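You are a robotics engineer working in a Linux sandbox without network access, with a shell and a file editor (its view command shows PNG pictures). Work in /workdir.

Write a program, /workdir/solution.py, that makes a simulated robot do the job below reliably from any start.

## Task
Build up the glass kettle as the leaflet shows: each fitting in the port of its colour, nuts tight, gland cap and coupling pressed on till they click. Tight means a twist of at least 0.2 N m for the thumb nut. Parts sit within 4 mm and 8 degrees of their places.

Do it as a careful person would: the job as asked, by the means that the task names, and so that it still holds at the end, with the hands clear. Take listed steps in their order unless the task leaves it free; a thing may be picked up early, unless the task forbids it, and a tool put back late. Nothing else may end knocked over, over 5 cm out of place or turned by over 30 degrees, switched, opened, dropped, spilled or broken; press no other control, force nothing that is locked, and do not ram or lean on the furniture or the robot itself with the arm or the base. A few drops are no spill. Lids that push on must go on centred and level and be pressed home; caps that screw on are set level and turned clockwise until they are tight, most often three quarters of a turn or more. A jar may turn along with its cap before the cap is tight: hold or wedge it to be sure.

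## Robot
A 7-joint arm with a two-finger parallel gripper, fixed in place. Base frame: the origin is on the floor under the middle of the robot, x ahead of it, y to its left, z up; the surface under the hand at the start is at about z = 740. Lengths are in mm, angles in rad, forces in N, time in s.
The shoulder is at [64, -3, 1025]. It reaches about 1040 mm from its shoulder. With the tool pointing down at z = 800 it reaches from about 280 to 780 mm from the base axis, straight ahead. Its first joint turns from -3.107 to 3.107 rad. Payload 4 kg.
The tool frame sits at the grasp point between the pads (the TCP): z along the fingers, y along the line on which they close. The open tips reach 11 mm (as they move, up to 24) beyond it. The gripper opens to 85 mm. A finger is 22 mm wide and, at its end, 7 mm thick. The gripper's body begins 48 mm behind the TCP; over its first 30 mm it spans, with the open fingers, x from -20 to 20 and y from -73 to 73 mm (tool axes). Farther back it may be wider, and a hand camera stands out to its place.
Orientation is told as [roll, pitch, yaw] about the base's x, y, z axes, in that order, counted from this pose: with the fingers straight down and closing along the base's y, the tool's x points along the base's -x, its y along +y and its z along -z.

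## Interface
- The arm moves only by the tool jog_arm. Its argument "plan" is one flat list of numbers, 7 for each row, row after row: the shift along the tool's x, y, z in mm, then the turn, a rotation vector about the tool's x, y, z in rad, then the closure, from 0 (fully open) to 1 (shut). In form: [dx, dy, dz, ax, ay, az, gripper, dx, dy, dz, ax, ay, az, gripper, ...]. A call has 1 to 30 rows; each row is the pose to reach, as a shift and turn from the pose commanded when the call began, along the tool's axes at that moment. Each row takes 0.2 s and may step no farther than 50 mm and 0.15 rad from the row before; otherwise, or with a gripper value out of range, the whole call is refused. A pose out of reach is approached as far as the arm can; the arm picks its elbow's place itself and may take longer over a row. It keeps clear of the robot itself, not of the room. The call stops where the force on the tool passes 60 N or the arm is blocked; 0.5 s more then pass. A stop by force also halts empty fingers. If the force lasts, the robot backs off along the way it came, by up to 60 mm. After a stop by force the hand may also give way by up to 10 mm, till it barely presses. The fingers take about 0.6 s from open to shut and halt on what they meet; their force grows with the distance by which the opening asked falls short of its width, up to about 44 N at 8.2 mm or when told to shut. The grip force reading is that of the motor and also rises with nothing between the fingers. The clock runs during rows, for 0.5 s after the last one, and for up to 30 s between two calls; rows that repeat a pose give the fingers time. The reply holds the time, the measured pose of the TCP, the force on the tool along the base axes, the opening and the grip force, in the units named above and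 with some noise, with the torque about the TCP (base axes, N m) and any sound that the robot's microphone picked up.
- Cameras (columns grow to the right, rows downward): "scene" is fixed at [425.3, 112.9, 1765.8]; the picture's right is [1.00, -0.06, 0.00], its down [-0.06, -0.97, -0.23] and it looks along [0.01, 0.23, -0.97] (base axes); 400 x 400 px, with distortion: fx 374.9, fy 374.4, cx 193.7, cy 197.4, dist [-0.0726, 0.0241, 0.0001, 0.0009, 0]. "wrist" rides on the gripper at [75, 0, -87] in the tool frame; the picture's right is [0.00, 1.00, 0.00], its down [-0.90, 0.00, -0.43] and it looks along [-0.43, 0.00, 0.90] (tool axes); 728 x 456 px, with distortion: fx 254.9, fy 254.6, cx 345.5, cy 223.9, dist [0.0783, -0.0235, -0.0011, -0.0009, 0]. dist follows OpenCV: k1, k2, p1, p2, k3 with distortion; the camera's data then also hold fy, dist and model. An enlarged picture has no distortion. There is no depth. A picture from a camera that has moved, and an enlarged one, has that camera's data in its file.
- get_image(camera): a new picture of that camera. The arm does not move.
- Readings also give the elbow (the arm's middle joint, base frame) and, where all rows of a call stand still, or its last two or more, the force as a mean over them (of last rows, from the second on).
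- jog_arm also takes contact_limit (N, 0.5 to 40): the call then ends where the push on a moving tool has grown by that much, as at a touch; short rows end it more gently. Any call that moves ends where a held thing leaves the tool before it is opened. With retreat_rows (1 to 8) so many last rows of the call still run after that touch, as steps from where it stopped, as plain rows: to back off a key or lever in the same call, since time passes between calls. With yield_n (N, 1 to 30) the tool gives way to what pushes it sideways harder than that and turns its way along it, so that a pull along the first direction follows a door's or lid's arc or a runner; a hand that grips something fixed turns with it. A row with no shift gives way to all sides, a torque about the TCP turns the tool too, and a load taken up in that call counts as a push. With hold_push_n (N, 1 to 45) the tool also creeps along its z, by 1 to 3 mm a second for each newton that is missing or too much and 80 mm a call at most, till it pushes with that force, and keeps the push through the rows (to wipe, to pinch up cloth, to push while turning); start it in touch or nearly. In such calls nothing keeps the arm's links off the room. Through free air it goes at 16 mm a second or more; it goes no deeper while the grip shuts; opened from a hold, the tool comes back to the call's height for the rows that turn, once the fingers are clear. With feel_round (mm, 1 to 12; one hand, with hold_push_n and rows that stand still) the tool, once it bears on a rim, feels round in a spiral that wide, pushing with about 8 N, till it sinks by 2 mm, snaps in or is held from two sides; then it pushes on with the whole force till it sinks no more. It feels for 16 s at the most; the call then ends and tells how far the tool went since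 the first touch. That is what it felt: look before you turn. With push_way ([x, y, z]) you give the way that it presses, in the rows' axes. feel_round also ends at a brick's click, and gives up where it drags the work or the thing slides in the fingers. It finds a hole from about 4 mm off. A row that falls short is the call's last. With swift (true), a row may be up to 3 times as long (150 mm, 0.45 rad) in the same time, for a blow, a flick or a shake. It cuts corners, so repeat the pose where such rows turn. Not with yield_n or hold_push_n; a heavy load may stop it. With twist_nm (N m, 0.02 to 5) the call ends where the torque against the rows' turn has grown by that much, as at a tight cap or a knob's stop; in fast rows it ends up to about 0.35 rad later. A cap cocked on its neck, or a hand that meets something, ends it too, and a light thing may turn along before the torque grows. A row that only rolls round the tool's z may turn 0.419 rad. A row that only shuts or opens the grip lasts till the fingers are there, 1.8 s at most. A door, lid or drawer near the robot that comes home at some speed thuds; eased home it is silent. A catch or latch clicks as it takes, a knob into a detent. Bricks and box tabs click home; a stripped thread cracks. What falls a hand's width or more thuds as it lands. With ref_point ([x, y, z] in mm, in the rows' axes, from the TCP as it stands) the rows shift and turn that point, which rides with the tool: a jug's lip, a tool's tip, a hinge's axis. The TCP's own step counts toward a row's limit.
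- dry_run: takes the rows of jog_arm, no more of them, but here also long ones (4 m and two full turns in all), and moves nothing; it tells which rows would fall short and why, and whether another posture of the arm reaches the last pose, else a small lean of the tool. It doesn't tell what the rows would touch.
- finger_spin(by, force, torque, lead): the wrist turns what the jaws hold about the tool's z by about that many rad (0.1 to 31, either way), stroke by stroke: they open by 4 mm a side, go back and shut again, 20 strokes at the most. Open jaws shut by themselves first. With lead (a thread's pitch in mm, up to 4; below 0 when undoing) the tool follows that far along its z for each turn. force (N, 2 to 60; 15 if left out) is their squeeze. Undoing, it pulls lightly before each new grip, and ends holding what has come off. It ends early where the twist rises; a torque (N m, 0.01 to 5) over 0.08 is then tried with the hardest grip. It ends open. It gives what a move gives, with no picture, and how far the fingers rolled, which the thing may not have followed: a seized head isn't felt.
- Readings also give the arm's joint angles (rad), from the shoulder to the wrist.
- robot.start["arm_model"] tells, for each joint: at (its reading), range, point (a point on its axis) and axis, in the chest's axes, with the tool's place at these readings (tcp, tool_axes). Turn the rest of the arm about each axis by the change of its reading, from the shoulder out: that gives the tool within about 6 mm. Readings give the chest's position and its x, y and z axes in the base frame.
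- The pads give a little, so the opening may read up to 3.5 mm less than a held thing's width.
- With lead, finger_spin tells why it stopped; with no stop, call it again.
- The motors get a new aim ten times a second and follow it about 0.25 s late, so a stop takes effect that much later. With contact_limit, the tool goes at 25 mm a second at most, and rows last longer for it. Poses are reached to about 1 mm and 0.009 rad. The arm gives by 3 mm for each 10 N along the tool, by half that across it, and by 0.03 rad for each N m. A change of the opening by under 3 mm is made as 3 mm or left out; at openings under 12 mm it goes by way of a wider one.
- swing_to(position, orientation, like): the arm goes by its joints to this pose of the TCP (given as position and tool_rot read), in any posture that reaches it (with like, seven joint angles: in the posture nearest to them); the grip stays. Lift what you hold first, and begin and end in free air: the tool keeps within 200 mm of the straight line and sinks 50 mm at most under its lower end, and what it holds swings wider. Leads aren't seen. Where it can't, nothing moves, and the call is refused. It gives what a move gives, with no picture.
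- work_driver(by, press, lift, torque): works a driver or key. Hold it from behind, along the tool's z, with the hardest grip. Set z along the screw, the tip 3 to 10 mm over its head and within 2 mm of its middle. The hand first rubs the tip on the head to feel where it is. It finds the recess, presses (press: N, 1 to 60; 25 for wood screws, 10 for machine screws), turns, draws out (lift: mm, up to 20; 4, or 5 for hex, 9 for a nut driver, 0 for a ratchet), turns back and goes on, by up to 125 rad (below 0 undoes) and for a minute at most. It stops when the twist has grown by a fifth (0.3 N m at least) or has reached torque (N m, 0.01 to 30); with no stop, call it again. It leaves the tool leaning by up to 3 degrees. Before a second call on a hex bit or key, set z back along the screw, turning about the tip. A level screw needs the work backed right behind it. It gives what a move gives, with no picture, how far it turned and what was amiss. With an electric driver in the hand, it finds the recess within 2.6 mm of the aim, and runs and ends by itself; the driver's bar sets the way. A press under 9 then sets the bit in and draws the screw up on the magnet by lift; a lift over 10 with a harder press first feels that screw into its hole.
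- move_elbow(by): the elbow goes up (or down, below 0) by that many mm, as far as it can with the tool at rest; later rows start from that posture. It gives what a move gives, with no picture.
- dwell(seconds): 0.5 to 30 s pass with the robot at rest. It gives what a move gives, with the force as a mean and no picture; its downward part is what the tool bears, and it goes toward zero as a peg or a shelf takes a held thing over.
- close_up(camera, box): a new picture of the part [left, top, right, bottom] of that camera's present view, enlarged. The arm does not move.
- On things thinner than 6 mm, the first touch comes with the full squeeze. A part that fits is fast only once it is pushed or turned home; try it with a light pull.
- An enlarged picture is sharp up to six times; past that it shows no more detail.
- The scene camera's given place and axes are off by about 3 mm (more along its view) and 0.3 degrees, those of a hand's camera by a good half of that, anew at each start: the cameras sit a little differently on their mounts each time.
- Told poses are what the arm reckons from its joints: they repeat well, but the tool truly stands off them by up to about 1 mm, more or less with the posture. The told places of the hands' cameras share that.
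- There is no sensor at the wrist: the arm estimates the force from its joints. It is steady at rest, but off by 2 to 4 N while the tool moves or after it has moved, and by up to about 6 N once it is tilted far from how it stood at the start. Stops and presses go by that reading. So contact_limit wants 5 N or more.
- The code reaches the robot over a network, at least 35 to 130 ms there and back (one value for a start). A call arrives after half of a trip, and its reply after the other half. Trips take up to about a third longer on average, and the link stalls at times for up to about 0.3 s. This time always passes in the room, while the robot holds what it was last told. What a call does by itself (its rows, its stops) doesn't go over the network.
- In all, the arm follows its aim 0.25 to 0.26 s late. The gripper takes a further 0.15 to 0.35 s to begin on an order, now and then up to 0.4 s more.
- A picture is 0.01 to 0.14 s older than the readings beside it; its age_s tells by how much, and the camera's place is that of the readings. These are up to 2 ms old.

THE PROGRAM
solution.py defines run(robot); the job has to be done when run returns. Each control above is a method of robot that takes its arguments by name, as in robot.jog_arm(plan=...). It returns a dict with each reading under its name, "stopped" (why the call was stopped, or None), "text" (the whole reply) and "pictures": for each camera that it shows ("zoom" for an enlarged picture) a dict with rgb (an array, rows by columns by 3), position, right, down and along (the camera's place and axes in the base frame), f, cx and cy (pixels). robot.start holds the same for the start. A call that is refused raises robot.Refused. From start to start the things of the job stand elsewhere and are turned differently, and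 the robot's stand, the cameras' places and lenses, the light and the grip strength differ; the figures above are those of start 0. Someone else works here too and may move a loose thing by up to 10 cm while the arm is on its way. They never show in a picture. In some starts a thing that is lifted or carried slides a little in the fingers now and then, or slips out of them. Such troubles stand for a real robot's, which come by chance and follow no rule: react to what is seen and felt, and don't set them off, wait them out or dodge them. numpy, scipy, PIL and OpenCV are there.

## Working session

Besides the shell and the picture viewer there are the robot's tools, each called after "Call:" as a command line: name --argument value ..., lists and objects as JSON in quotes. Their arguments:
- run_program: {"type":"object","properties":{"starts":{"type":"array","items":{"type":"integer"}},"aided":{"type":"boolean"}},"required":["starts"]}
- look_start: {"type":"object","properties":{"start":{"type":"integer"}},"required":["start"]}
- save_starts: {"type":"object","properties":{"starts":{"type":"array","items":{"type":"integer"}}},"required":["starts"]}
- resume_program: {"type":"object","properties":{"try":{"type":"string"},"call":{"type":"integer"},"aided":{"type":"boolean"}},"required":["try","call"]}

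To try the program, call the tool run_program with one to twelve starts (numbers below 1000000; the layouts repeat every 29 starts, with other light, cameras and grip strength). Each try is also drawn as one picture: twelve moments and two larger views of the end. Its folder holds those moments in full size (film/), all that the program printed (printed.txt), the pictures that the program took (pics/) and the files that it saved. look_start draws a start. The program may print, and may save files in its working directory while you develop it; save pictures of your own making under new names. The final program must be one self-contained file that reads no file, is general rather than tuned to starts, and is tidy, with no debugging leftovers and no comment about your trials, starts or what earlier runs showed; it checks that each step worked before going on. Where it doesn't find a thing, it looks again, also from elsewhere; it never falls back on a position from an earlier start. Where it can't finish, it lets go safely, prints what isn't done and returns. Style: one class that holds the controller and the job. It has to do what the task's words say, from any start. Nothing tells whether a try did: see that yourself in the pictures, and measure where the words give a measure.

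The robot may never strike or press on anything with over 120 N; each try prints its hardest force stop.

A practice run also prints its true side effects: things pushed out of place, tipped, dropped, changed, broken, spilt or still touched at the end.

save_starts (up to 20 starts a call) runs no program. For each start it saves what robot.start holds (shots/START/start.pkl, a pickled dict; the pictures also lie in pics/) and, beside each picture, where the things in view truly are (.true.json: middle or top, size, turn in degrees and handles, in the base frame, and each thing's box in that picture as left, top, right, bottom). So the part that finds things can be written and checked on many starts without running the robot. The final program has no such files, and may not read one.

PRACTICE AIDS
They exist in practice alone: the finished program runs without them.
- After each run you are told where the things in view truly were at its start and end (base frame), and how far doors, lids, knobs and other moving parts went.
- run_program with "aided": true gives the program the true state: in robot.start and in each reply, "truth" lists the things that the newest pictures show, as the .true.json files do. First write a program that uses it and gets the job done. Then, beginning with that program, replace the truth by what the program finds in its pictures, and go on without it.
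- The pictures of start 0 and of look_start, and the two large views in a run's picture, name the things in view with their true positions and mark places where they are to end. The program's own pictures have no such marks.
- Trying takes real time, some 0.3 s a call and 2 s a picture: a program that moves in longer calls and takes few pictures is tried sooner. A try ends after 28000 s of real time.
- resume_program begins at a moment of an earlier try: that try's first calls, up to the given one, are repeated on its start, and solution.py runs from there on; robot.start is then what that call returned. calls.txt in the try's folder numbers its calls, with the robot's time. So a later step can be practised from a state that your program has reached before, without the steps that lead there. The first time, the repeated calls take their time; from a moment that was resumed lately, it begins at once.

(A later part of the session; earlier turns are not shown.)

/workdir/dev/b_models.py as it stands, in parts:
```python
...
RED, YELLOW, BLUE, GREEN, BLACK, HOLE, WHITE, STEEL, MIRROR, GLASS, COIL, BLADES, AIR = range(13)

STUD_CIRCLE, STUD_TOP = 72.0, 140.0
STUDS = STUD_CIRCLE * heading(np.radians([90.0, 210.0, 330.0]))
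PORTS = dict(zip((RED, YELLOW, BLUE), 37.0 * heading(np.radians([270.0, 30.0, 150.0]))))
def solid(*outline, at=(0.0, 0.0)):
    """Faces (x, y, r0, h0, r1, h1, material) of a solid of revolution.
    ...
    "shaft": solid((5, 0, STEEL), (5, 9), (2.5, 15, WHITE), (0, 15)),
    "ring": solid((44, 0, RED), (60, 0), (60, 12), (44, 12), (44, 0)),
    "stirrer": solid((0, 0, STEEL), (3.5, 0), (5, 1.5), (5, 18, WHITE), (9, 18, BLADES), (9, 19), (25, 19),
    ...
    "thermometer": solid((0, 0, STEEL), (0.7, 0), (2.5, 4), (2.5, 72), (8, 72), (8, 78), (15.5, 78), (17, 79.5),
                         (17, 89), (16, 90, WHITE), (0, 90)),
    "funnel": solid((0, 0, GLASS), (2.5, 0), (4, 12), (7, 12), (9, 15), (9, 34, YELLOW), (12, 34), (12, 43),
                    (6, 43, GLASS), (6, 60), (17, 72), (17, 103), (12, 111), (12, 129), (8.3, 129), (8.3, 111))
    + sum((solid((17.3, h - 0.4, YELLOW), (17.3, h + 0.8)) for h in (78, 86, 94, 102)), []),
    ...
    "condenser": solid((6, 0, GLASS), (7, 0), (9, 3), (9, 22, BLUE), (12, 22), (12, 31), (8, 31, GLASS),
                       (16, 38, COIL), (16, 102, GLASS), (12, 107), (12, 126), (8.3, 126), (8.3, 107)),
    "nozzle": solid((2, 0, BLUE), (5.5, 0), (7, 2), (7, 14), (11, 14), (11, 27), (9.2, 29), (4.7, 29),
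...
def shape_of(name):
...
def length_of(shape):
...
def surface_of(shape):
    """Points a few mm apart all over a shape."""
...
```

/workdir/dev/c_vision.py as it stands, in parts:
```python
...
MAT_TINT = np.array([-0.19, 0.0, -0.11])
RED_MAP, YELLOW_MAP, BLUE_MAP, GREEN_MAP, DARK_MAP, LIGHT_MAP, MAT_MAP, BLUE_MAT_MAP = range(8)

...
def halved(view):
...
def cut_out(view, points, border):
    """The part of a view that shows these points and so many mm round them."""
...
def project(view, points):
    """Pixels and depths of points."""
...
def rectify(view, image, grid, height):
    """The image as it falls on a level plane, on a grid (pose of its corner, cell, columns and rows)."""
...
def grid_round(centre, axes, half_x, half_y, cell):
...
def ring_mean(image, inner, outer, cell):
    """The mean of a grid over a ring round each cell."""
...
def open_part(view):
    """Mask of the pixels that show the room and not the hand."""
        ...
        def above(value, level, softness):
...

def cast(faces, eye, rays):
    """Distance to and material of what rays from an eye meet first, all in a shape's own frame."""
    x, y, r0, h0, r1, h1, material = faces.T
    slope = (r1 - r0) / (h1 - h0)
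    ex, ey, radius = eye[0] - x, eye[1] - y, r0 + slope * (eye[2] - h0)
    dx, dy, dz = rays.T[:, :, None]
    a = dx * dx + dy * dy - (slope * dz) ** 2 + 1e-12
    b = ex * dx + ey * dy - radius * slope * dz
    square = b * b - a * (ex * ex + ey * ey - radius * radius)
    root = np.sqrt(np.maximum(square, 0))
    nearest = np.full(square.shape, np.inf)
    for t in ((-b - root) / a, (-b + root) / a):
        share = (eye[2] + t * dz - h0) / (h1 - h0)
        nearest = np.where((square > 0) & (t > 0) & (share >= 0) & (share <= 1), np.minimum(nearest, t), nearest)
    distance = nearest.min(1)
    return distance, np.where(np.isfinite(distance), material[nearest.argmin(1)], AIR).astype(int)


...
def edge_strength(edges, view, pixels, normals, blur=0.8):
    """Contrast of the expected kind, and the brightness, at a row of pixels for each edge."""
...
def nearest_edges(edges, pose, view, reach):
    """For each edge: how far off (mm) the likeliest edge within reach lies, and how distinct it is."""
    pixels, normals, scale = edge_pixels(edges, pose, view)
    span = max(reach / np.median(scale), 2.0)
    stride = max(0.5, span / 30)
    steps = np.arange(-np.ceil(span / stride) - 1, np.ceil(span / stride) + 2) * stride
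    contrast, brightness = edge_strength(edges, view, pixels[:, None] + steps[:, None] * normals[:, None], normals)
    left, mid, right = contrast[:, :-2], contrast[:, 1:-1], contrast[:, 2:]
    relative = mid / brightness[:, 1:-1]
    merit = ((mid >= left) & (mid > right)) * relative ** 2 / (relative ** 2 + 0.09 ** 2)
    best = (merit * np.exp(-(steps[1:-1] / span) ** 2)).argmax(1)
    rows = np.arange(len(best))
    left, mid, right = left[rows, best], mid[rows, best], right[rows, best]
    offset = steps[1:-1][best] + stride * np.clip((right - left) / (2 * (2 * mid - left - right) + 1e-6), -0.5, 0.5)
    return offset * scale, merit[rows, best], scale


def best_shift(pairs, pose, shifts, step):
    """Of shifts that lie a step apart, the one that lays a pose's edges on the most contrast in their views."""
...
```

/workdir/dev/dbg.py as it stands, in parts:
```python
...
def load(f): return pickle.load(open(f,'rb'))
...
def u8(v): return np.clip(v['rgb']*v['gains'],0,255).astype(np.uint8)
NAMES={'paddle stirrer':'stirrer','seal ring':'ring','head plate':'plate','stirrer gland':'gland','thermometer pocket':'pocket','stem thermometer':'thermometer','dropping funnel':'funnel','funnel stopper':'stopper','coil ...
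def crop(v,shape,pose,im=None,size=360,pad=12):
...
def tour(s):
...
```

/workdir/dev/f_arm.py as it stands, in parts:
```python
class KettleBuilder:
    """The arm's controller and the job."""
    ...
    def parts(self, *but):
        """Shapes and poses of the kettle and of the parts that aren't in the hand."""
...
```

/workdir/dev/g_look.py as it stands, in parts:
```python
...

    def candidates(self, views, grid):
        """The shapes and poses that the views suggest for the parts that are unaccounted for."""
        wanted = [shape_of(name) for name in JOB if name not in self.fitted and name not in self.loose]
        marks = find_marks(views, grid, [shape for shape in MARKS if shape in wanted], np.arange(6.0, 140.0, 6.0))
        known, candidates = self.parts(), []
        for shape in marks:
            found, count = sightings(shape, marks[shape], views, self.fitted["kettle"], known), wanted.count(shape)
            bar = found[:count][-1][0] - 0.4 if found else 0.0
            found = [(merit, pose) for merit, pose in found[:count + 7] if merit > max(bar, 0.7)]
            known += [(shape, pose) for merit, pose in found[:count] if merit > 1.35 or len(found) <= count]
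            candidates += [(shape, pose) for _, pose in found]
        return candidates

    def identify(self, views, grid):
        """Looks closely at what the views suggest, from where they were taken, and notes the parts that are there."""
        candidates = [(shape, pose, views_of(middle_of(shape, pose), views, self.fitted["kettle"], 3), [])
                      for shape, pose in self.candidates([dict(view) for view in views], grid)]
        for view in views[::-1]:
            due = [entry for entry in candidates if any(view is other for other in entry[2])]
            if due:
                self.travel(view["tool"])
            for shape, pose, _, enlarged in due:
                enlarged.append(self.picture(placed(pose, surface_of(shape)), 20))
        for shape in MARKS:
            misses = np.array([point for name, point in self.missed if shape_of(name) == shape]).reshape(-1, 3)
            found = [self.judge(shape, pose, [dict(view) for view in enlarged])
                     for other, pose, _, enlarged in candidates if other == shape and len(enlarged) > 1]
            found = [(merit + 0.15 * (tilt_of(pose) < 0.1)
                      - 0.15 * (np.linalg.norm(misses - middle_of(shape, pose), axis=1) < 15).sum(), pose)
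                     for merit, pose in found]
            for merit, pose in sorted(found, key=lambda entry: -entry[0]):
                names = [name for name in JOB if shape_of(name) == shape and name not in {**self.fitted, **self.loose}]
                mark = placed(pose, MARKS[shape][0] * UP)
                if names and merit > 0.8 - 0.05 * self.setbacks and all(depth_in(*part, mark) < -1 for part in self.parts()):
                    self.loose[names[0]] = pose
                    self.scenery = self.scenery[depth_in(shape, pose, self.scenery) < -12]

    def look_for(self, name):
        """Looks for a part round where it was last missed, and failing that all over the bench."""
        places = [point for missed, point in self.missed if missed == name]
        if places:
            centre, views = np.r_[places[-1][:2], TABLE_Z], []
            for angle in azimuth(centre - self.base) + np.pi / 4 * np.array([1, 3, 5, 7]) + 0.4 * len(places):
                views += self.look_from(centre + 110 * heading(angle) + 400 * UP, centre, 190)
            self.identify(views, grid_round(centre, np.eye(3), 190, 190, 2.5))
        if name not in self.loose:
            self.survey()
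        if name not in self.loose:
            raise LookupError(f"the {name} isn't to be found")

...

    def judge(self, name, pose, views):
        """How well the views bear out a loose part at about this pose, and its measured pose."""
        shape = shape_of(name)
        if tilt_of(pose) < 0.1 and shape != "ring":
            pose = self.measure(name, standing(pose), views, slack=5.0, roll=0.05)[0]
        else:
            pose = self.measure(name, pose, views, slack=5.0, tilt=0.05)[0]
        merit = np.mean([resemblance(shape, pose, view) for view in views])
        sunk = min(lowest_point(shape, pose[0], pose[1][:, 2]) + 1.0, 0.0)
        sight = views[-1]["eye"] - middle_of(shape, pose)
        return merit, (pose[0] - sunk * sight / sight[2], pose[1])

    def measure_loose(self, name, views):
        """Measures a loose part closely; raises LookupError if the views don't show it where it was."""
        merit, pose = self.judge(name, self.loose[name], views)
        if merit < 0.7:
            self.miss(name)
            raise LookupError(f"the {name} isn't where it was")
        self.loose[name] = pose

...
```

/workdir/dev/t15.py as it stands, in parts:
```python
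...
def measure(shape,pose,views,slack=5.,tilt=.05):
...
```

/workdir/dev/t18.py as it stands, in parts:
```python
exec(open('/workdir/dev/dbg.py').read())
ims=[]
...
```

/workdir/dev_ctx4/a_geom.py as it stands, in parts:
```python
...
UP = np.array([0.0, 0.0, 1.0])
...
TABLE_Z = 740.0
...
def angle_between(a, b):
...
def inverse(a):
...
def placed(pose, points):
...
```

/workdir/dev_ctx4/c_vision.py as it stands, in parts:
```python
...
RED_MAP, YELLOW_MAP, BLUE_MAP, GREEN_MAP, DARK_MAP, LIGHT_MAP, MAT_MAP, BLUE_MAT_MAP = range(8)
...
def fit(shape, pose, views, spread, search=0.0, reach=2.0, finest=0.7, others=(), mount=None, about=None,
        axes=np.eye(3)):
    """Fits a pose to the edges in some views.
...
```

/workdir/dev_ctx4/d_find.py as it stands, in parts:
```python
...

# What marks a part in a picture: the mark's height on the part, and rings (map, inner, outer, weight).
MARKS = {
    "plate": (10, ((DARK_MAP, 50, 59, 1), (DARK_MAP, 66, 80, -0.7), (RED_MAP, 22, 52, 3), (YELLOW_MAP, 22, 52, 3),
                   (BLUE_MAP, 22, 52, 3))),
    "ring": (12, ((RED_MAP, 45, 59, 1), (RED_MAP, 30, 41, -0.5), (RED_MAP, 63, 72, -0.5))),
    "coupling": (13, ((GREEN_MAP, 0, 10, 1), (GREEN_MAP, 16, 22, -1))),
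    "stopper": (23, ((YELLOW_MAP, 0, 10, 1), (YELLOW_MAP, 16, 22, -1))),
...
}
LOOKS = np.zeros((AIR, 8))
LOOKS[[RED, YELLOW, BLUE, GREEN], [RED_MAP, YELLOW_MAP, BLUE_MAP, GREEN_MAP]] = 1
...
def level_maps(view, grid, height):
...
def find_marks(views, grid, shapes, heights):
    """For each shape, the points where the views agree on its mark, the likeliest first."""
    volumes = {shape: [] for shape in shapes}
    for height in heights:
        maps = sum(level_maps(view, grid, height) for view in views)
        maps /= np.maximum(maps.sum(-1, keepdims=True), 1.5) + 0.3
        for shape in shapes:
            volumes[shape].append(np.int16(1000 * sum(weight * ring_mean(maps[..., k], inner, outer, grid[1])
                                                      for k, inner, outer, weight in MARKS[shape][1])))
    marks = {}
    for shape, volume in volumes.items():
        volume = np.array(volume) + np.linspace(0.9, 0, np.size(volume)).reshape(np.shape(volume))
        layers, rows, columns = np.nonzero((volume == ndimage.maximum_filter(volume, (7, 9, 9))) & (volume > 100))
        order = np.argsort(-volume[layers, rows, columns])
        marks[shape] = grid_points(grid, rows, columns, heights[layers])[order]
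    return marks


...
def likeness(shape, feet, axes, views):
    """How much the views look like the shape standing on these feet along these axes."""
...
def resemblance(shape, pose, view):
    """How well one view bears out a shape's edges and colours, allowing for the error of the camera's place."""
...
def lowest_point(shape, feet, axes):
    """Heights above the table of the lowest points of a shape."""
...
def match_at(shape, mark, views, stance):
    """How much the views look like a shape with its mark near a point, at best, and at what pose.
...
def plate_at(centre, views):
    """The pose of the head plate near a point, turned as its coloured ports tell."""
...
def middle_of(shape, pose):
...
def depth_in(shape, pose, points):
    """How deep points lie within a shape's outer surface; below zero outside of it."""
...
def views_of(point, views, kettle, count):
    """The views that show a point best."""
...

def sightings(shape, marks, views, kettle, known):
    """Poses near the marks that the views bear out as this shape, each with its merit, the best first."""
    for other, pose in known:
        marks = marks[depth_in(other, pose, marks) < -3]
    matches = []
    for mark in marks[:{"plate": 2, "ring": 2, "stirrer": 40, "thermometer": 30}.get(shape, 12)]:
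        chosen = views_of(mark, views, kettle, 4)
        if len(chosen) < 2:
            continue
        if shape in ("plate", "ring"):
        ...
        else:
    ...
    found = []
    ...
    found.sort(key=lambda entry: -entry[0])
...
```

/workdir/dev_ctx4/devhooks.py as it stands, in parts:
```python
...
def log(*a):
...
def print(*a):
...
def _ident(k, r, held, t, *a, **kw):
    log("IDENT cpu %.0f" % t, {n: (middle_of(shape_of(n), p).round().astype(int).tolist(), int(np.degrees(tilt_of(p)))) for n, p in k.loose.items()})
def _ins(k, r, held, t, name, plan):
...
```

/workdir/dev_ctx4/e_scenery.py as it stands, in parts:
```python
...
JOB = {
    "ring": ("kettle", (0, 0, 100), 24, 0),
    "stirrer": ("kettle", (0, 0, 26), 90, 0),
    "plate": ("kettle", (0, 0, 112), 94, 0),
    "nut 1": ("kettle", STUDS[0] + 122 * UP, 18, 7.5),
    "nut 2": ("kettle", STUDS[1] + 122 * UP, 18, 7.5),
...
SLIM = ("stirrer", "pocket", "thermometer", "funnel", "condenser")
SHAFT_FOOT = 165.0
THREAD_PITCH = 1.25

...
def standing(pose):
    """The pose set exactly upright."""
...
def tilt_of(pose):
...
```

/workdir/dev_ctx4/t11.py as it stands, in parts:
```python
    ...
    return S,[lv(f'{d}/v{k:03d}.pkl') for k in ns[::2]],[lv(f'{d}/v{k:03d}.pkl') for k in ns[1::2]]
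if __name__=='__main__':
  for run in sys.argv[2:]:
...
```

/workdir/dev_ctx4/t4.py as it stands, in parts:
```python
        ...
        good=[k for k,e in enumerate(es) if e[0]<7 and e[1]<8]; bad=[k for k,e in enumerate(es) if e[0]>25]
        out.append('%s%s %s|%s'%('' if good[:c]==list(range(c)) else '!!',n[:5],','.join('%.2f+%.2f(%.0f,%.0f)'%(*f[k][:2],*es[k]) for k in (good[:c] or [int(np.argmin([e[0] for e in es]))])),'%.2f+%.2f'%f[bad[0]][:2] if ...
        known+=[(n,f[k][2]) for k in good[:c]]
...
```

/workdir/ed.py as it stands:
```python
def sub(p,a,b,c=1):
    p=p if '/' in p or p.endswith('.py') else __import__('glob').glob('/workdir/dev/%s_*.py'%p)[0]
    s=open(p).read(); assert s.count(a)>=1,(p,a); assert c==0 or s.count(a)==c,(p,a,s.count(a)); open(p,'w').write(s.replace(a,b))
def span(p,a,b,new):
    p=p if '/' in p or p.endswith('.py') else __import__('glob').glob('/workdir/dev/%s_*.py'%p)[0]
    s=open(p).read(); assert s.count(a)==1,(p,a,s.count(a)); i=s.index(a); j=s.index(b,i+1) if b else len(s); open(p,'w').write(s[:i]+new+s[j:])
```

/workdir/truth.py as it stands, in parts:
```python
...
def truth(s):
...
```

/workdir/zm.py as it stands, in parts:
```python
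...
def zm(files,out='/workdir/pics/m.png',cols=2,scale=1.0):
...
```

View /workdir/pics/m.png

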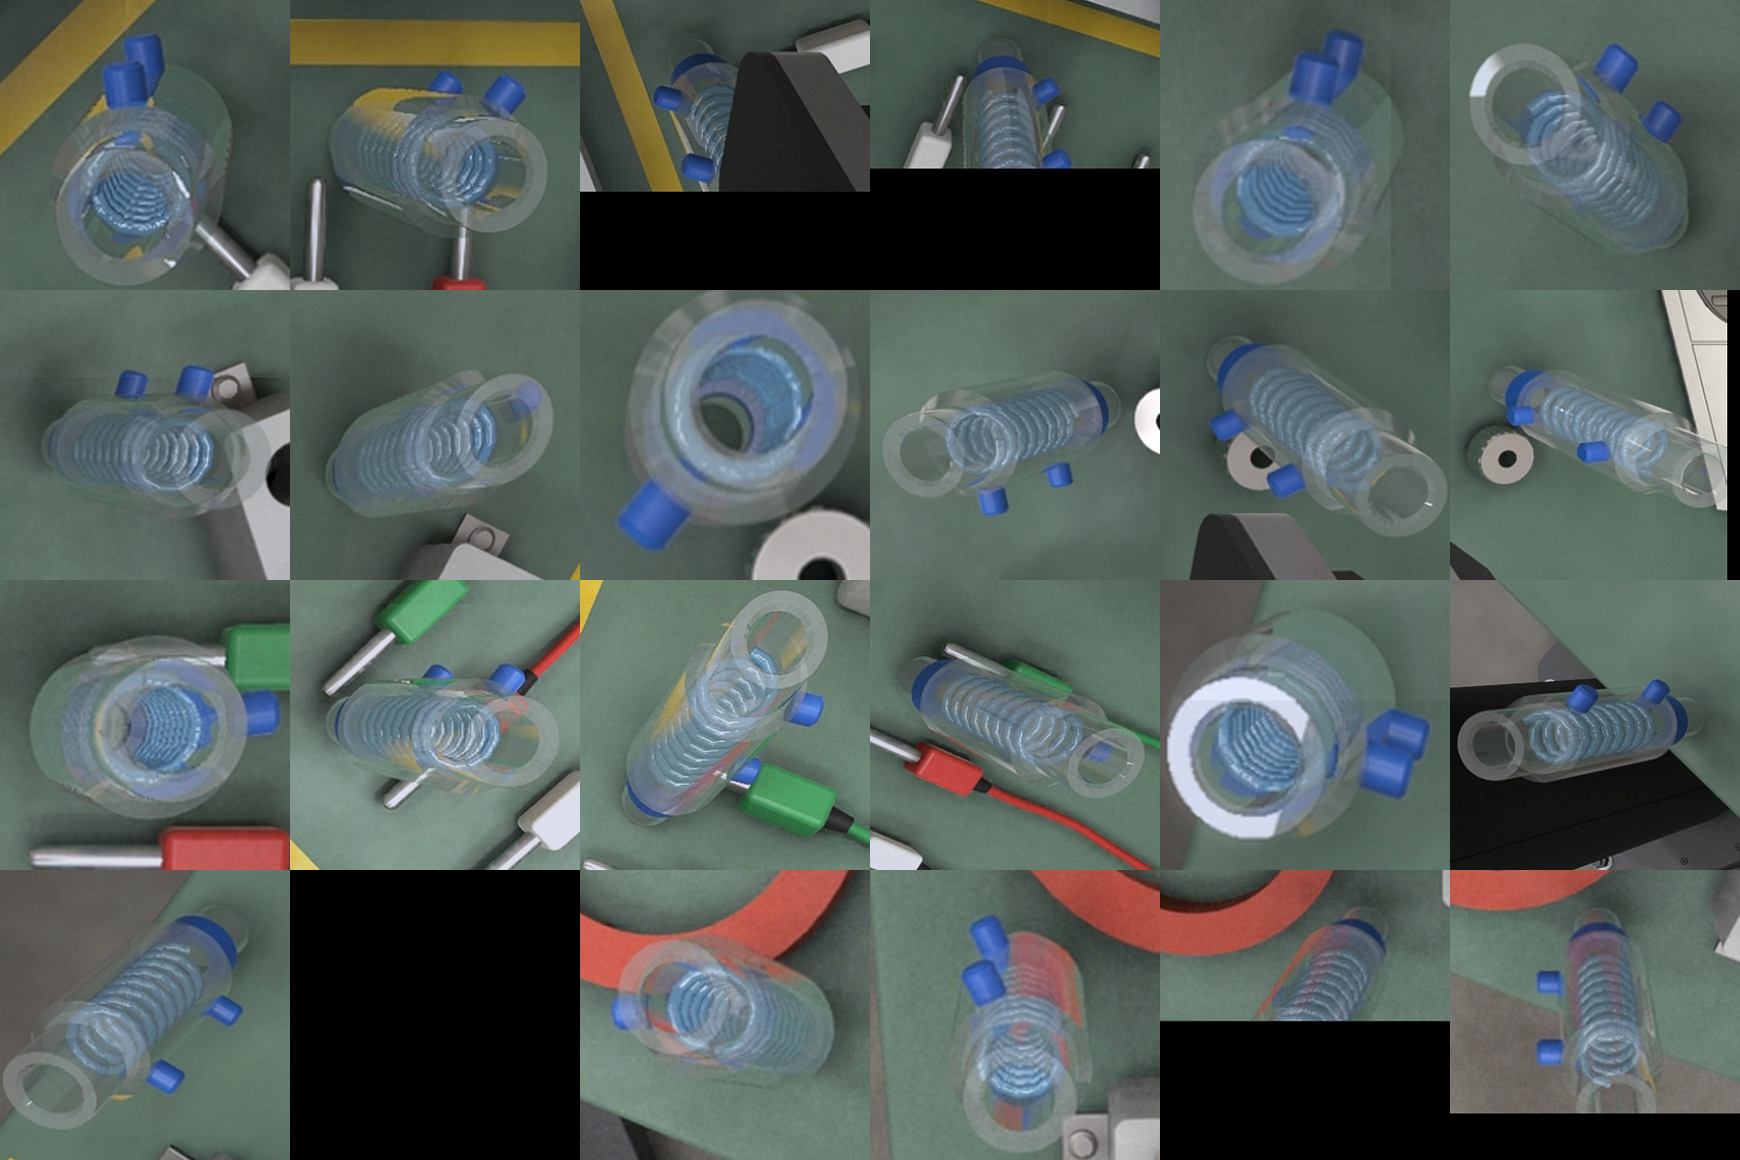

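```bash
cd /workdir && python3 - <<'E'
from ed import *
sub('b',"(12, 111), (12, 129), (8.3, 129), (8.3, 111))","(12, 111), (12, 129, WHITE), (8.3, 129, GLASS),\n                    (8.3, 111))")
sub('b',"(12, 107), (12, 126), (8.3, 126), (8.3, 107)),","(12, 107), (12, 126, WHITE), (8.3, 126, GLASS),\n                       (8.3, 107)),")
span('g',"    def identify(self, views, grid):","    def look_for(self, name):",'''    def identify(self, views, grid):
        """Notes the parts that are unaccounted for, as far as the views show them."""
        candidates = self.candidates([halved(view) for view in views], grid)
        for shape in MARKS:
            misses = np.array([point for name, point in self.missed if shape_of(name) == shape]).reshape(-1, 3)
            found = []
            for pose in (pose for other, pose in candidates if other == shape):
                middle, outline = middle_of(shape, pose), placed(pose, surface_of(shape))
                chosen = views_of(middle, views, self.fitted["kettle"], 4)
                if len(chosen) > 1:
                    merit, pose = self.judge(shape, pose, [cut_out(view, outline, 20) for view in chosen])
                    found.append((merit - 0.15 * (np.linalg.norm(misses - middle, axis=1) < 15).sum(), pose))
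            for merit, pose in sorted(found, key=lambda entry: -entry[0]):
                names = [name for name in JOB if shape_of(name) == shape and name not in {**self.fitted, **self.loose}]
                mark = placed(pose, MARKS[shape][0] * UP)
                if names and merit > 0.8 - 0.05 * self.setbacks and all(depth_in(*part, mark) < -1 for part in self.parts()):
                    self.loose[names[0]] = pose
                    self.scenery = self.scenery[depth_in(shape, pose, self.scenery) < -12]

''')
E
cat > dev/t19.py <<'E'
# offline identify on tours
exec(open('/workdir/dev/dbg.py').read())
exec(''.join(open(f).read() for f in sorted(glob.glob('/workdir/dev/[f-h]_*.py'))))
cv2.setNumThreads(1)
def err(n,pose,T):
    c=middle_of(n,pose)+(pose[1]@[0,11,0] if n=='plate' else 0)
    return min([(np.linalg.norm(c-t['centre']),abs(np.degrees(np.arccos(pose[1][2,2]))-t['tilt'])) for t in T if NAMES.get(t['name'])==n] or [(999,0)])
def offline(s):
    K,close,wide,base=tour(s); k=KettleBuilder.__new__(KettleBuilder)
    k.__dict__.update(fitted={'kettle':K},loose={},missed=[],setbacks=0,held=None,scenery=np.zeros((0,3)),base=base)
    return k,close,wide
if __name__=='__main__':
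  for s in map(int,sys.argv[1:]):
    k,close,wide=offline(s); K=k.fitted['kettle']; J=[]; T=truth(s%29); t0=time.process_time()
    def judge(n,p,vs,f=k.judge):
        r=f(n,p,vs); J.append((n,p,[v['n'] for v in vs],r)); return r
    k.judge=judge
    k.identify(close,grid_round(placed(K,[0,-10,0]),K[1],420,300,2.5)); out=[]
    for n in MARKS:
        js=sorted([(j[3][0],err(n,j[3][1],T)) for j in J if j[0]==n],reverse=True); lim=8 if n=='condenser' else 5
        good=[j for j in js if j[1][0]<lim and j[1][1]<8]; bad=[j for j in js if j not in good]
        ch=[err(n,p,T) for q,p in k.loose.items() if shape_of(q)==n]
        ok=len(ch)==(3 if n=='nut' else 1) and all(e[0]<lim and e[1]<8 for e in ch)
        out.append('%s%s %s|%s'%('' if ok else '!!',n[:4],','.join('%.2f'%j[0] for j in good[:3 if n=='nut' else 1]),'%.2f%s'%(bad[0][0],'~' if bad[0][1][0]<25 else '') if bad else ''))
    print(s%29,' '.join(out).replace('0.','.'),'cpu %.0f'%(time.process_time()-t0),flush=True)
    pickle.dump((J,k.loose),open(f'/tmp/J{s}.pkl','wb'))
E
export OMP_NUM_THREADS=1 OPENBLAS_NUM_THREADS=1; (python3 dev/t19.py 58 59 60 61 62 > /tmp/a.txt 2>&1 & python3 dev/t19.py 63 64 65 66 67 > /tmp/b.txt 2>&1; wait); cat /tmp/a.txt /tmp/b.txt
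```

```text
0 plat 1.24| ring 1.68| coup 1.67| stop 1.75|1.56~ nozz 1.64|1.38~ nut 1.78,1.78,1.77|1.48~ funn 1.33| pock 1.51| cond .91| stir 1.38| ther 1.36|.88 cap 1.35|1.22~ glan 1.06|.73 cpu 44
1 plat 1.20| ring 1.85| coup 1.60| stop 1.73|1.52~ nozz 1.66|1.38~ nut 1.85,1.77,1.77|1.42~ funn 1.42| pock 1.51| cond .82| stir 1.28|.80 !!ther |.99 cap 1.14|1.06~ glan 1.04|.55 cpu 41
2 plat 1.21| ring 1.81| coup 1.82| stop 1.77|1.57~ nozz 1.62|1.37~ nut 1.77,1.57,1.11|1.31~ funn 1.54| pock 1.54| cond 1.03| stir 1.21|.77 ther 1.54|1.02 cap 1.32|1.29~ glan 1.00|.76 cpu 47
3 plat 1.18| ring 1.79| coup 1.76| stop 1.79|1.56~ nozz 1.70|1.39~ nut 1.61,1.57,1.55|1.22~ funn 1.54| pock 1.57| cond 1.12| stir 1.25|.99 ther 1.33|.92 cap 1.49|1.30~ glan 1.00|.57 cpu 45
4 plat 1.24| ring 1.82| coup 1.80| stop 1.75|1.56~ nozz 1.65|1.40~ nut 1.81,1.76,1.72|1.52~ funn 1.55| pock 1.56| cond 1.16| stir 1.32| ther 1.43|.75 cap 1.11|1.11~ glan 1.05|.92 cpu 46
5 plat 1.22| ring 1.82| coup 1.68| stop 1.76|1.59~ nozz 1.65|1.37~ nut 1.76,1.71,1.69|1.34~ funn 1.48| pock 1.57| cond 1.03| stir 1.28| ther 1.44|.75 cap 1.34|1.10 glan .97|.76 cpu 44
6 plat 1.20| ring 1.73| coup 1.77| stop 1.77|1.58~ nozz 1.62|1.38~ nut 1.66,1.55,1.44|1.21~ funn 1.58| pock 1.56| cond 1.24| stir 1.45| ther 1.52|1.01 cap 1.20|1.11~ glan 1.01|.50 cpu 44
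7 plat 1.28| ring 1.80| coup 1.77| stop 1.75|1.57~ nozz 1.63|1.38~ nut 1.83,1.75,1.49|1.41~ funn 1.50| pock 1.44| cond .93| stir 1.42| !!ther .98|.99 cap 1.28|1.19~ glan .95|.73 cpu 45
8 plat 1.24| ring 1.78| coup 1.77| stop 1.77|1.57~ nozz 1.68|1.39~ nut 1.83,1.77,1.54|1.41~ !!funn | pock 1.38|1.10~ cond .95| stir 1.42| !!ther |1.03 cap 1.40|1.12~ glan 1.06|.72 cpu 46
9 plat 1.16| ring 1.60| coup 1.60| stop 1.75|1.57~ nozz 1.64|1.39~ nut 1.76,1.63,1.60|1.35~ funn 1.51| pock 1.60| cond 1.00| stir 1.39|.82 ther 1.36|.94 cap 1.40|1.08~ glan 1.02|.71 cpu 45
```

```bash
cd /workdir && cat > dev/t20.py <<'E'
# s:shape ... -> truth crops + best judged
exec(open('/workdir/dev/dbg.py').read())
ims=[]
for a in sys.argv[1:]:
    s,nm=a.split(':'); s=int(s); K,close,wide,base=tour(s); J,loose=load(f'/tmp/J{s}.pkl'); row=[]
    T=[t for t in truth(s%29) if NAMES.get(t['name'])==nm]
    T=min(T,key=lambda t:max([j[3][0] for j in J if j[0]==nm and np.linalg.norm(middle_of(nm,j[3][1])-t['centre'])<8] or [0]))
    c=np.array(T['centre']); print(a,'true',c,placed(inverse(K),c).round(),T['tilt'],T['yaw'])
    for v in views_of(c,close,K,3):
        px,d=project(v,c); h=(length_of(nm)/2+25)*v['f']/d; k=145/h
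        row.append(cv2.warpAffine(u8(v),np.array([[k,0,145-k*px[0]],[0,k,145-k*px[1]]]),(290,290),flags=cv2.INTER_CUBIC))
    row+=[np.zeros((290,290,3),np.uint8)]*(3-len(row))
    for j in sorted([j for j in J if j[0]==nm],key=lambda j:-j[3][0])[:3]:
        v=[v for v in close if v['n']==j[2][0]][0]; print('   ',round(j[3][0],2),middle_of(nm,j[3][1]).round(),round(np.degrees(tilt_of(j[3][1]))),len(j[2]))
        row.append(crop(cut_out(v,placed(j[3][1],surface_of(nm)),60),nm,j[3][1],size=290,pad=5))
    ims+=row+[np.zeros((290,290,3),np.uint8)]*(6-len(row))
zm(ims,cols=6,scale=1)
E
python3 dev/t20.py 59:thermometer 65:thermometer 66:thermometer 66:funnel 60:nut
```

```text
59:thermometer true [550. 131. 789.] [-256. -105.   50.] 0 -90.0
    0.99 [556. 141. 850.] 0 2
    0.95 [864.  19. 832.] 18 2
    0.79 [578. 124. 838.] 21 3
65:thermometer true [158. 319. 750.] [-290. -215.   10.] 79 -12.0
    0.99 [519. 577. 817.] 31 2
    0.98 [158. 318. 751.] 79 4
    0.91 [308. 421. 785.] 0 4
66:thermometer true [301. -90. 750.] [-275. -225.   10.] 79 -105.0
    1.03 [ 399. -200.  848.] 0 3
    0.9 [ 109. -675.  798.] 161 4
    0.86 [ 126. -668.  797.] 179 4
66:funnel true [ 105. -675.  758.] [278.  49.  18.] 92 106.0
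60:nut true [680. -10. 748.] [-63. 178.   8.] 0 -138.0
    1.77 [474.  62. 749.] 0 4
    1.57 [ 633. -211.  748.] 0 4
    1.31 [475.  63. 754.] 174 4
```

View /workdir/pics/m.png

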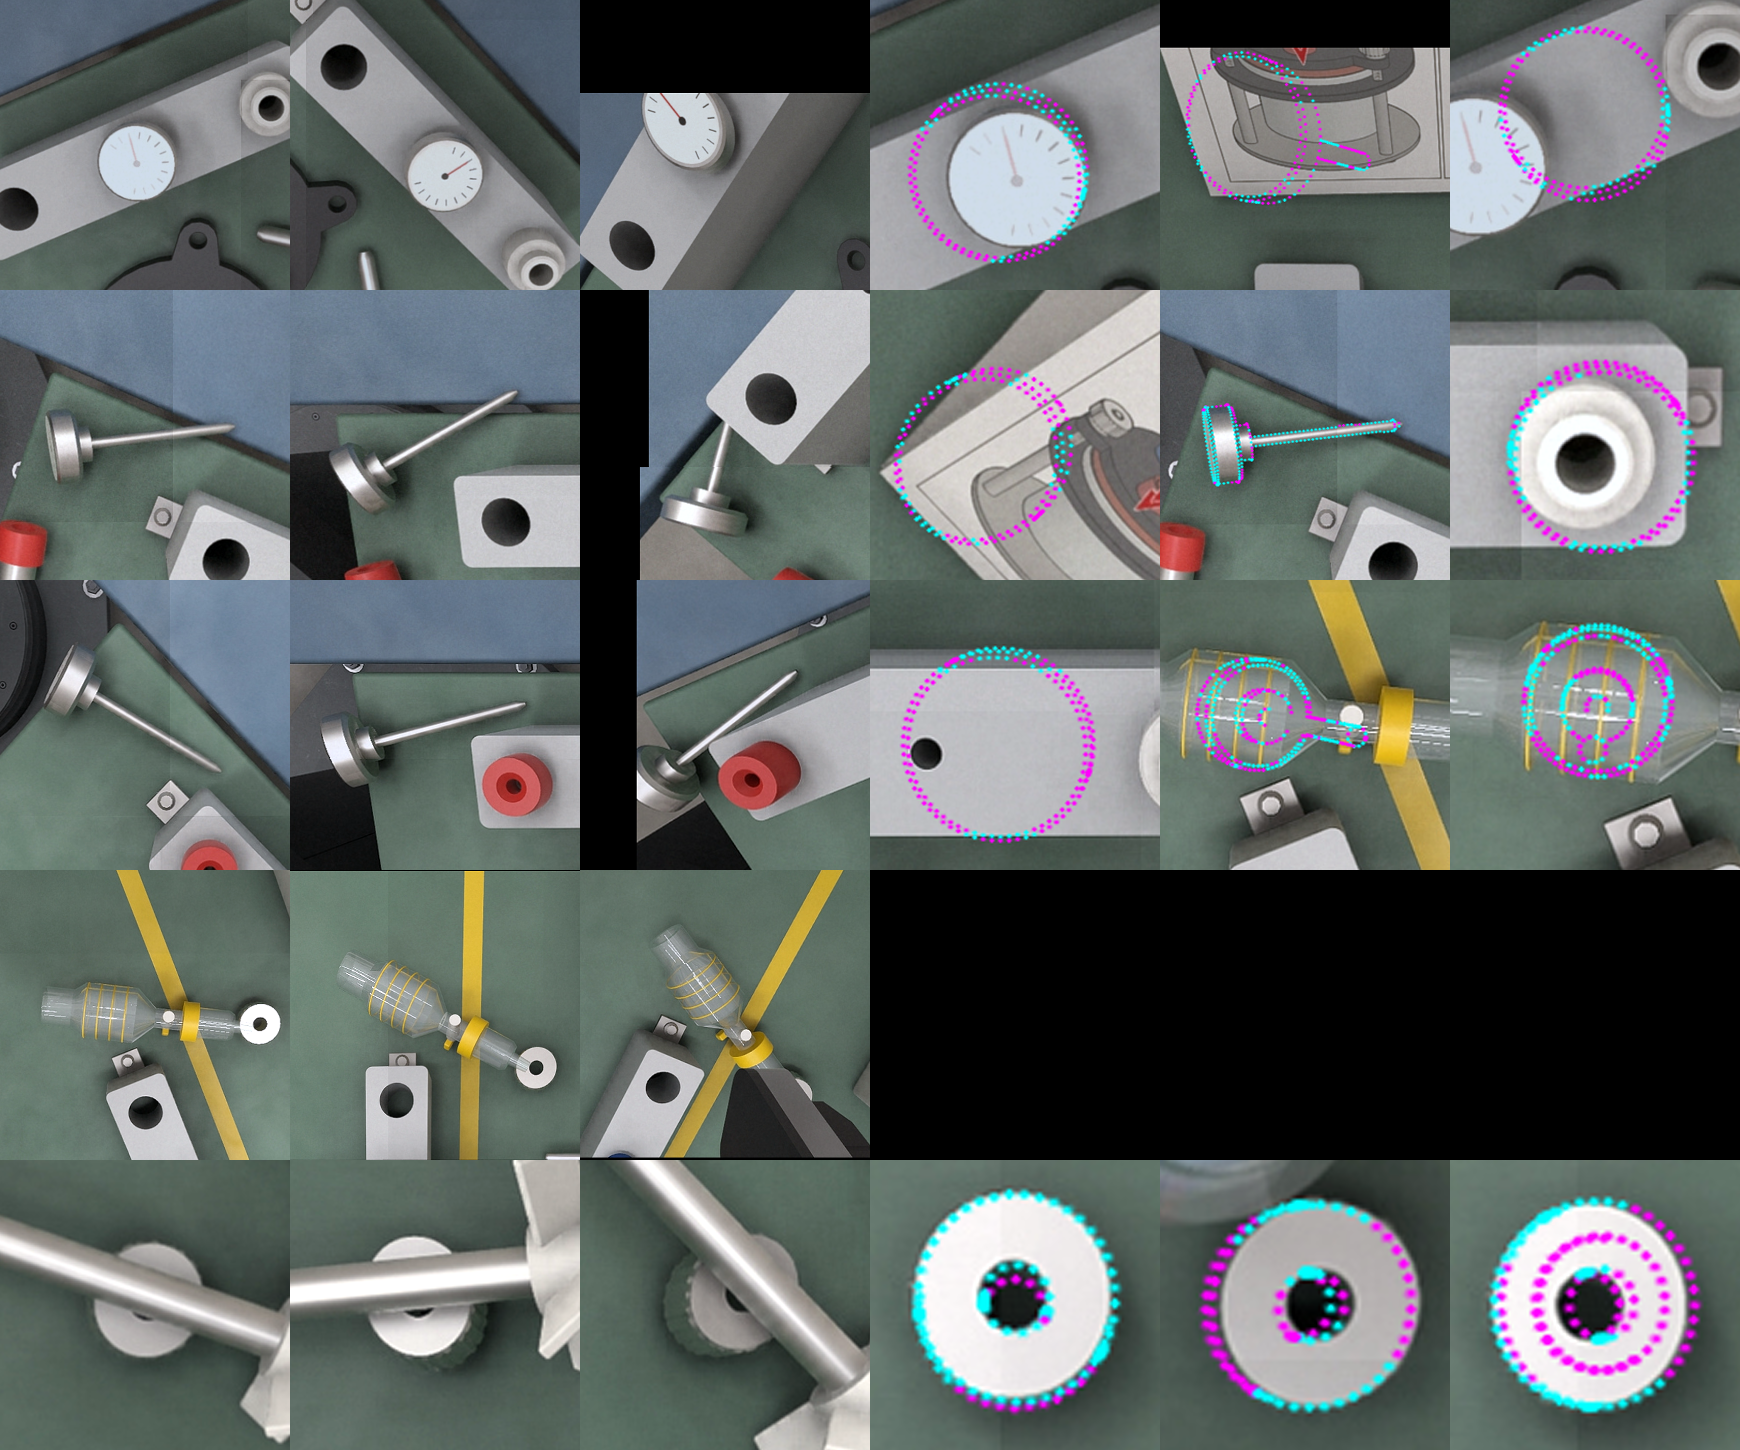

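```bash
cd /workdir && python3 - <<'E'
from ed import *
# orientation check
sub('c',"""    offset = steps[1:-1][best] + stride * np.clip((right - left) / (2 * (2 * mid - left - right) + 1e-6), -0.5, 0.5)
    return offset * scale, merit[rows, best], scale
""","""    offset = steps[1:-1][best] + stride * np.clip((right - left) / (2 * (2 * mid - left - right) + 1e-6), -0.5, 0.5)
    crossing = edge_strength({**edges, "unsigned": rows >= 0}, view, (pixels + offset[:, None] * normals)[:, None],
                             normals[:, ::-1] * [1, -1])[0][:, 0]
    return offset * scale, merit[rows, best] / (1 + (crossing / (0.45 * mid + 3)) ** 4), scale
""")
sub('c',"MAT_MAP, BLUE_MAT_MAP = range(8)","MAT_MAP, BLUE_MAT_MAP, EDGE_MAP = range(9)")
sub('c',"def cast(faces, eye, rays):",'''def edge_map(view):
    """How far (0 to 1) each pixel lies on an edge."""
    logs = np.log(cv2.GaussianBlur(view["rgb"] @ view["gains"], (0, 0), 0.7) + 40)
    return np.clip(cv2.morphologyEx(logs, cv2.MORPH_GRADIENT, np.ones((3, 3))) / 0.15 - 0.3, 0, 1) * open_part(view)


def cast(faces, eye, rays):''')
sub('b',"(17, 89), (16, 90, WHITE), (0, 90)),","(17, 89), (16, 90, WHITE), (1.8, 90, BLACK), (0, 90)),")
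sub('b','''    "ring": solid((44''','''    "dial": solid((17, 0, MIRROR), (17, 9.5), (16, 10.5, WHITE), (1.8, 10.5, HOLE), (0, 10.5)),
    "ring": solid((44''')
span('d',"# What marks a part in a picture","LOOKS = np.zeros",'''# What marks a part in a picture: the mark's height on the part, the merit that a true sighting usually has,
# and rings (map, inner radius, outer radius, weight).
MARKS = {
    "plate": (10, 1.2, ((DARK_MAP, 50, 59, 1), (DARK_MAP, 66, 80, -0.7), (RED_MAP, 22, 52, 3),
                        (YELLOW_MAP, 22, 52, 3), (BLUE_MAP, 22, 52, 3))),
    "ring": (12, 1.6, ((RED_MAP, 45, 59, 1), (RED_MAP, 30, 41, -0.5), (RED_MAP, 63, 72, -0.5))),
    "coupling": (13, 1.6, ((GREEN_MAP, 0, 10, 1), (GREEN_MAP, 16, 22, -1))),
    "stopper": (23, 1.7, ((YELLOW_MAP, 0, 10, 1), (YELLOW_MAP, 16, 22, -1))),
    "nozzle": (24, 1.6, ((BLUE_MAP, 0, 10, 1), (BLUE_MAP, 16, 22, -1))),
    "funnel": (38.5, 1.5, ((YELLOW_MAP, 0, 10, 1), (YELLOW_MAP, 16, 22, -1))),
    "pocket": (78, 1.5, ((RED_MAP, 0, 10, 1), (RED_MAP, 16, 22, -1))),
    "stirrer": (27, 1.3, ((LIGHT_MAP, 0, 13, 1), (LIGHT_MAP, 26, 36, -1))),
    "nut": (16, 1.5, ((LIGHT_MAP, 5, 12, 1), (LIGHT_MAP, 15, 20, -1), (DARK_MAP, 0, 3.5, 0.3))),
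    "condenser": (52, 1.0, ((BLUE_MAP, 0, 11, 1), (BLUE_MAT_MAP, 0, 11, 1), (BLUE_MAP, 18, 26, -1),
                            (BLUE_MAT_MAP, 18, 26, -1))),
    "cap": (10, 1.2, ((DARK_MAP, 0, 12, 1), (DARK_MAP, 17, 23, -1))),
    "gland": (44, 1.0, ((LIGHT_MAP, 6, 13, 1), (DARK_MAP, 0, 4.5, 1), (DARK_MAP, 6, 13, -1),
                        (LIGHT_MAP, 22, 34, -0.5))),
    "thermometer": (84, 1.3, ((LIGHT_MAP, 0, 13, 1), (DARK_MAP, 0, 13, 0.5), (LIGHT_MAP, 20, 27, -1),
                              (DARK_MAP, 20, 27, -0.5))),
    "dial": (10.5, 1.0, ((EDGE_MAP, 15, 18, 1), (EDGE_MAP, 4, 9, -0.5), (EDGE_MAP, 21, 25, -0.5),
                         (LIGHT_MAP, 4, 14, 1), (LIGHT_MAP, 0, 1, -0.5))),
}
''')
span('d',"    volumes = {shape: [] for shape in shapes}","    marks = {}",'''    volumes, edges = {shape: [] for shape in shapes}, [edge_map(view) for view in views]
    for height in heights:
        maps = sum(np.dstack([level_maps(view, grid, height), rectify(view, image, grid, height)])
                   for view, image in zip(views, edges))
        maps /= np.maximum(maps[..., :EDGE_MAP].sum(-1, keepdims=True), 1.5) + 0.3
        for shape in shapes:
            volumes[shape].append(np.int16(1000 * sum(weight * ring_mean(maps[..., k], inner, outer, grid[1])
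                                                      for k, inner, outer, weight in MARKS[shape][2])))
''')
E
cat > dev/t21.py <<'E'
exec(open('/workdir/dev/t19.py').read().split("if __name__")[0])
for s in map(int,sys.argv[1:]):
    k,close,wide=offline(s); K=k.fitted['kettle']; T=truth(s%29)
    marks=find_marks([halved(v) for v in close],grid_round(placed(K,[0,-10,0]),K[1],420,300,2.5),['dial','thermometer','funnel','condenser','stirrer'],np.arange(6.,140,6))
    out=[]
    for nm in marks:
        t=[t for t in T if NAMES.get(t['name'])==nm.replace('dial','thermometer')][0]; c=np.array(t['centre'])
        if nm=='dial': d=np.linalg.norm(marks[nm]-(c+45*UP),axis=1); r=np.flatnonzero(d<6)
        else:
            L=length_of(nm); d=np.abs(np.linalg.norm(marks[nm]-c,axis=1)-abs(MARKS[nm][0]-L/2)); r=np.flatnonzero(d<9)
        out.append(f'{nm} {r[:4]}/{len(d)}')
    print(s%29,*out)
    if s==59:
        for m in marks['dial'][:8]:
            vs=views_of(m,close,K,4); p=(m-10.5*UP,np.eye(3)); vs=[cut_out(v,placed(p,surface_of('dial')),20) for v in vs]
            if len(vs)<2: continue
            r,p=k.judge('dial',p,vs); print('   ',m,p[0].round(1),'%.2f like %.2f'%(r,likeness('dial',p[0][None],UP[None],vs)[0]))
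E
export OMP_NUM_THREADS=1 OPENBLAS_NUM_THREADS=1; python3 dev/t21.py 59 65 66 60
```

```text
1 dial [0]/1121 thermometer [154]/354 funnel [3]/93 condenser [2]/127 stirrer [  1  17 113 173]/190
    [549.66  130.158 835.478] [550.  129.9 822.4] 1.60 like 0.85
    [ 512.796 -114.795  752.138] [ 509.4 -112.8  745.4] 0.74 like 0.56
    [691.59   63.942 757.463] [688.4  62.8 745.3] 0.76 like 0.58
    [ 889.687 -200.016  745.871] [ 888.3 -195.3  743.3] 0.40 like 0.31
    [ 655.887 -385.767  776.634] [ 656.4 -384.8  768.5] 0.86 like 0.73
    [ 796.595 -284.32   758.201] [ 793.5 -281.8  747.2] 0.69 like 0.51
    [ 697.468 -523.433  830.926] [ 699.3 -525.2  813.7] 1.00 like 0.87
    [ 884.405 -242.434  763.984] [ 886.5 -242.8  751.7] 0.53 like 0.33
7 dial []/1126 thermometer [11 35]/345 funnel [2]/113 condenser [3]/118 stirrer [  2 110]/218
8 dial []/1158 thermometer [34]/370 funnel [ 9 15]/109 condenser [2]/123 stirrer [1]/222
2 dial []/1157 thermometer [0]/360 funnel [1]/116 condenser [3]/119 stirrer [30]/222
```

```bash
cd /workdir && python3 - <<'E'
from ed import *
span('g',"    def candidates(self, views, grid):","    def look_for(self, name):",'''    def unseen(self):
        """The parts that are unaccounted for."""
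        return [name for name in JOB if name not in self.fitted and name not in self.loose]

    def identify(self, views, grid):
        """Notes the unaccounted parts that the views show: first the plain ones, then ever fainter ones."""
        coarse, kettle = [halved(view) for view in views], self.fitted["kettle"]
        wanted = [shape_of(name) for name in self.unseen()]
        marks = find_marks(coarse, grid, wanted + ["dial"] * ("thermometer" in wanted), np.arange(6.0, 140.0, 6.0))
        found = {shape: [] for shape in MARKS if shape in wanted}
        for batch, bar in enumerate((0.85, 0.8, 0.75, 0.7, 0.65 - 0.03 * self.setbacks)):
            for shape in found:
                names = [name for name in self.unseen() if shape_of(name) == shape]
                misses = np.array([point for name, point in self.missed if shape_of(name) == shape]).reshape(-1, 3)
                for pose in sightings(shape, marks, batch, coarse, kettle, self.parts())[:len(names) + 5] if names else ():
                    middle, outline = middle_of(shape, pose), placed(pose, surface_of(shape))
                    chosen = views_of(middle, views, kettle, 4)
                    if len(chosen) > 1:
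                        merit, pose = self.judge(shape, pose, [cut_out(view, outline, 20) for view in chosen])
                        found[shape].append((merit - 0.1 * (np.linalg.norm(misses - middle, axis=1) < 15).sum(), pose))
                for merit, pose in sorted(found[shape], key=lambda entry: -entry[0]):
                    mark = placed(pose, MARKS[shape][0] * UP)
                    if names and merit > bar and all(depth_in(*part, mark) < -1 for part in self.parts()):
                        self.loose[names.pop(0)] = pose
                        self.scenery = self.scenery[depth_in(shape, pose, self.scenery) < -12]

''')
span('g',"    def judge(self, name, pose, views):","    def measure_loose(",'''    def judge(self, name, pose, views):
        """How well the views bear out a loose part at about this pose (about 1 for a true one), and its measured pose."""
        shape, upright = shape_of(name), tilt_of(pose) < 0.1 and name != "ring"
        piece, rise = ("dial", DIAL_FOOT) if upright and shape == "thermometer" else (name, 0.0)
        start = above(standing(pose), rise) if upright else pose
        pose = self.measure(piece, start, views, 5.0, tilt=0.0005 if upright else 0.05, roll=0.05, within=name)[0]
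        merit = np.mean([resemblance(shape_of(piece), pose, view) for view in views]) / MARKS[shape_of(piece)][1]
        pose = above(pose, -rise)
        lowest, sight = lowest_point(shape, pose[0], pose[1][:, 2]), views[-1]["eye"] - middle_of(shape, pose)
        merit += 0.02 * min(lowest + 3, 0) - 0.003 * np.clip(lowest - 5, 0, 15 if upright else 50)
        return merit - 0.1 * (not upright and shape not in SLIM), (pose[0] - min(lowest + 1, 0) * sight / sight[2], pose[1])

''')
sub('g',"if merit < 0.7:","if merit < 0.55:")
sub('b',"STUD_CIRCLE, STUD_TOP = 72.0, 140.0\nSTUDS = STUD_CIRCLE * heading","DIAL_FOOT, SHAFT_FOOT = 79.5, 165.0\nSTUDS = 72.0 * heading")
sub('e',"SHAFT_FOOT = 165.0\n","")
s=open('dev/d_find.py').read()
i=s.index("def sightings(")
s=s[:i]+'''def sightings(shape, all_marks, batch, views, kettle, known):
    """Poses that the views suggest for a shape near one batch of its marks, the best first."""
    def free_marks(kind, count):
        marks = all_marks[kind][batch * count:(batch + 1) * count]
        for other, pose in known:
            marks = marks[depth_in(other, pose, marks) < -3]
        return [(mark, chosen) for mark in marks for chosen in [views_of(mark, views, kettle, 4)] if len(chosen) > 1]

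    matches = []
    for mark, chosen in free_marks(shape, {"plate": 2, "ring": 2, "stirrer": 40, "thermometer": 30}.get(shape, 16)):
        if shape in ("plate", "ring"):
            pose = plate_at(mark, chosen) if shape == "plate" else (mark, np.eye(3))
            matches.append((0.5, (pose[0] * [1, 1, 0] + TABLE_Z * UP, pose[1]), chosen, 1))
        else:
            stances = {"stirrer": (0,), "thermometer": (0, -1)}.get(shape, (1, 0, -1))
            matches += [(*match_at(shape, mark, chosen, stance), chosen, stance) for stance in stances]
    found = []
    for stance, count in ((1, 7), (0, 10 if shape in ("stirrer", "thermometer") else 4), (-1, 2)):
        for score, pose, chosen, _ in sorted((m for m in matches if m[3] == stance), key=lambda m: -m[0])[:count]:
            tilt = 0.01 if stance and shape != "ring" else 0.04
            pose, support = fit(shape, pose, chosen, [3, 3, 3, tilt, tilt, 0.06], search=4, reach=3, finest=1.3,
                                others=known)
            found.append((score + support + 0.12 * (stance > 0), pose))
    found.sort(key=lambda entry: -entry[0])
    dials = [(mark - 90 * UP, np.eye(3)) for mark, _ in free_marks("dial", 2)] if shape == "thermometer" else []
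    return dials + [pose for k, (merit, pose) in enumerate(found) if merit > found[0][0] - 0.6
                    and not any(np.linalg.norm(middle_of(shape, pose) - middle_of(shape, better)) < 10
                                and angle_between(pose[1][:, 2], better[1][:, 2]) < 0.3 for _, better in found[:k])]


'''
open('dev/d_find.py','w').write(s)
sub('d','"dial": (10.5, 1.0,','"dial": (10.5, 1.55,')
sub('d','''    "stirrer": (27, 1.3''','''    "stirrer": (27, 1.25''')
E
sed -i 's/for n in MARKS:/for n in list(MARKS)[:-1]:/' dev/t19.py
export OMP_NUM_THREADS=1 OPENBLAS_NUM_THREADS=1; (python3 dev/t19.py 58 59 60 61 62 > /tmp/a.txt 2>&1 & python3 dev/t19.py 63 64 65 66 67 > /tmp/b.txt 2>&1; wait); cat /tmp/a.txt /tmp/b.txt
```

```text
Traceback (most recent call last):
  File "/workdir/dev/t19.py", line 18, in <module>
    k.identify(close,grid_round(placed(K,[0,-10,0]),K[1],420,300,2.5)); out=[]
    ~~~~~~~~~~^^^^^^^^^^^^^^^^^^^^^^^^^^^^^^^^^^^^^^^^^^^^^^^^^^^^^^^^
  File "<string>", line 326, in identify
  File "<string>", line 661, in find_marks
IndexError: index 24 is out of bounds for axis 0 with size 23
Traceback (most recent call last):
  File "/workdir/dev/t19.py", line 18, in <module>
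    k.identify(close,grid_round(placed(K,[0,-10,0]),K[1],420,300,2.5)); out=[]
    ~~~~~~~~~~^^^^^^^^^^^^^^^^^^^^^^^^^^^^^^^^^^^^^^^^^^^^^^^^^^^^^^^^
  File "<string>", line 326, in identify
  File "<string>", line 661, in find_marks
IndexError: index 24 is out of bounds for axis 0 with size 23
```

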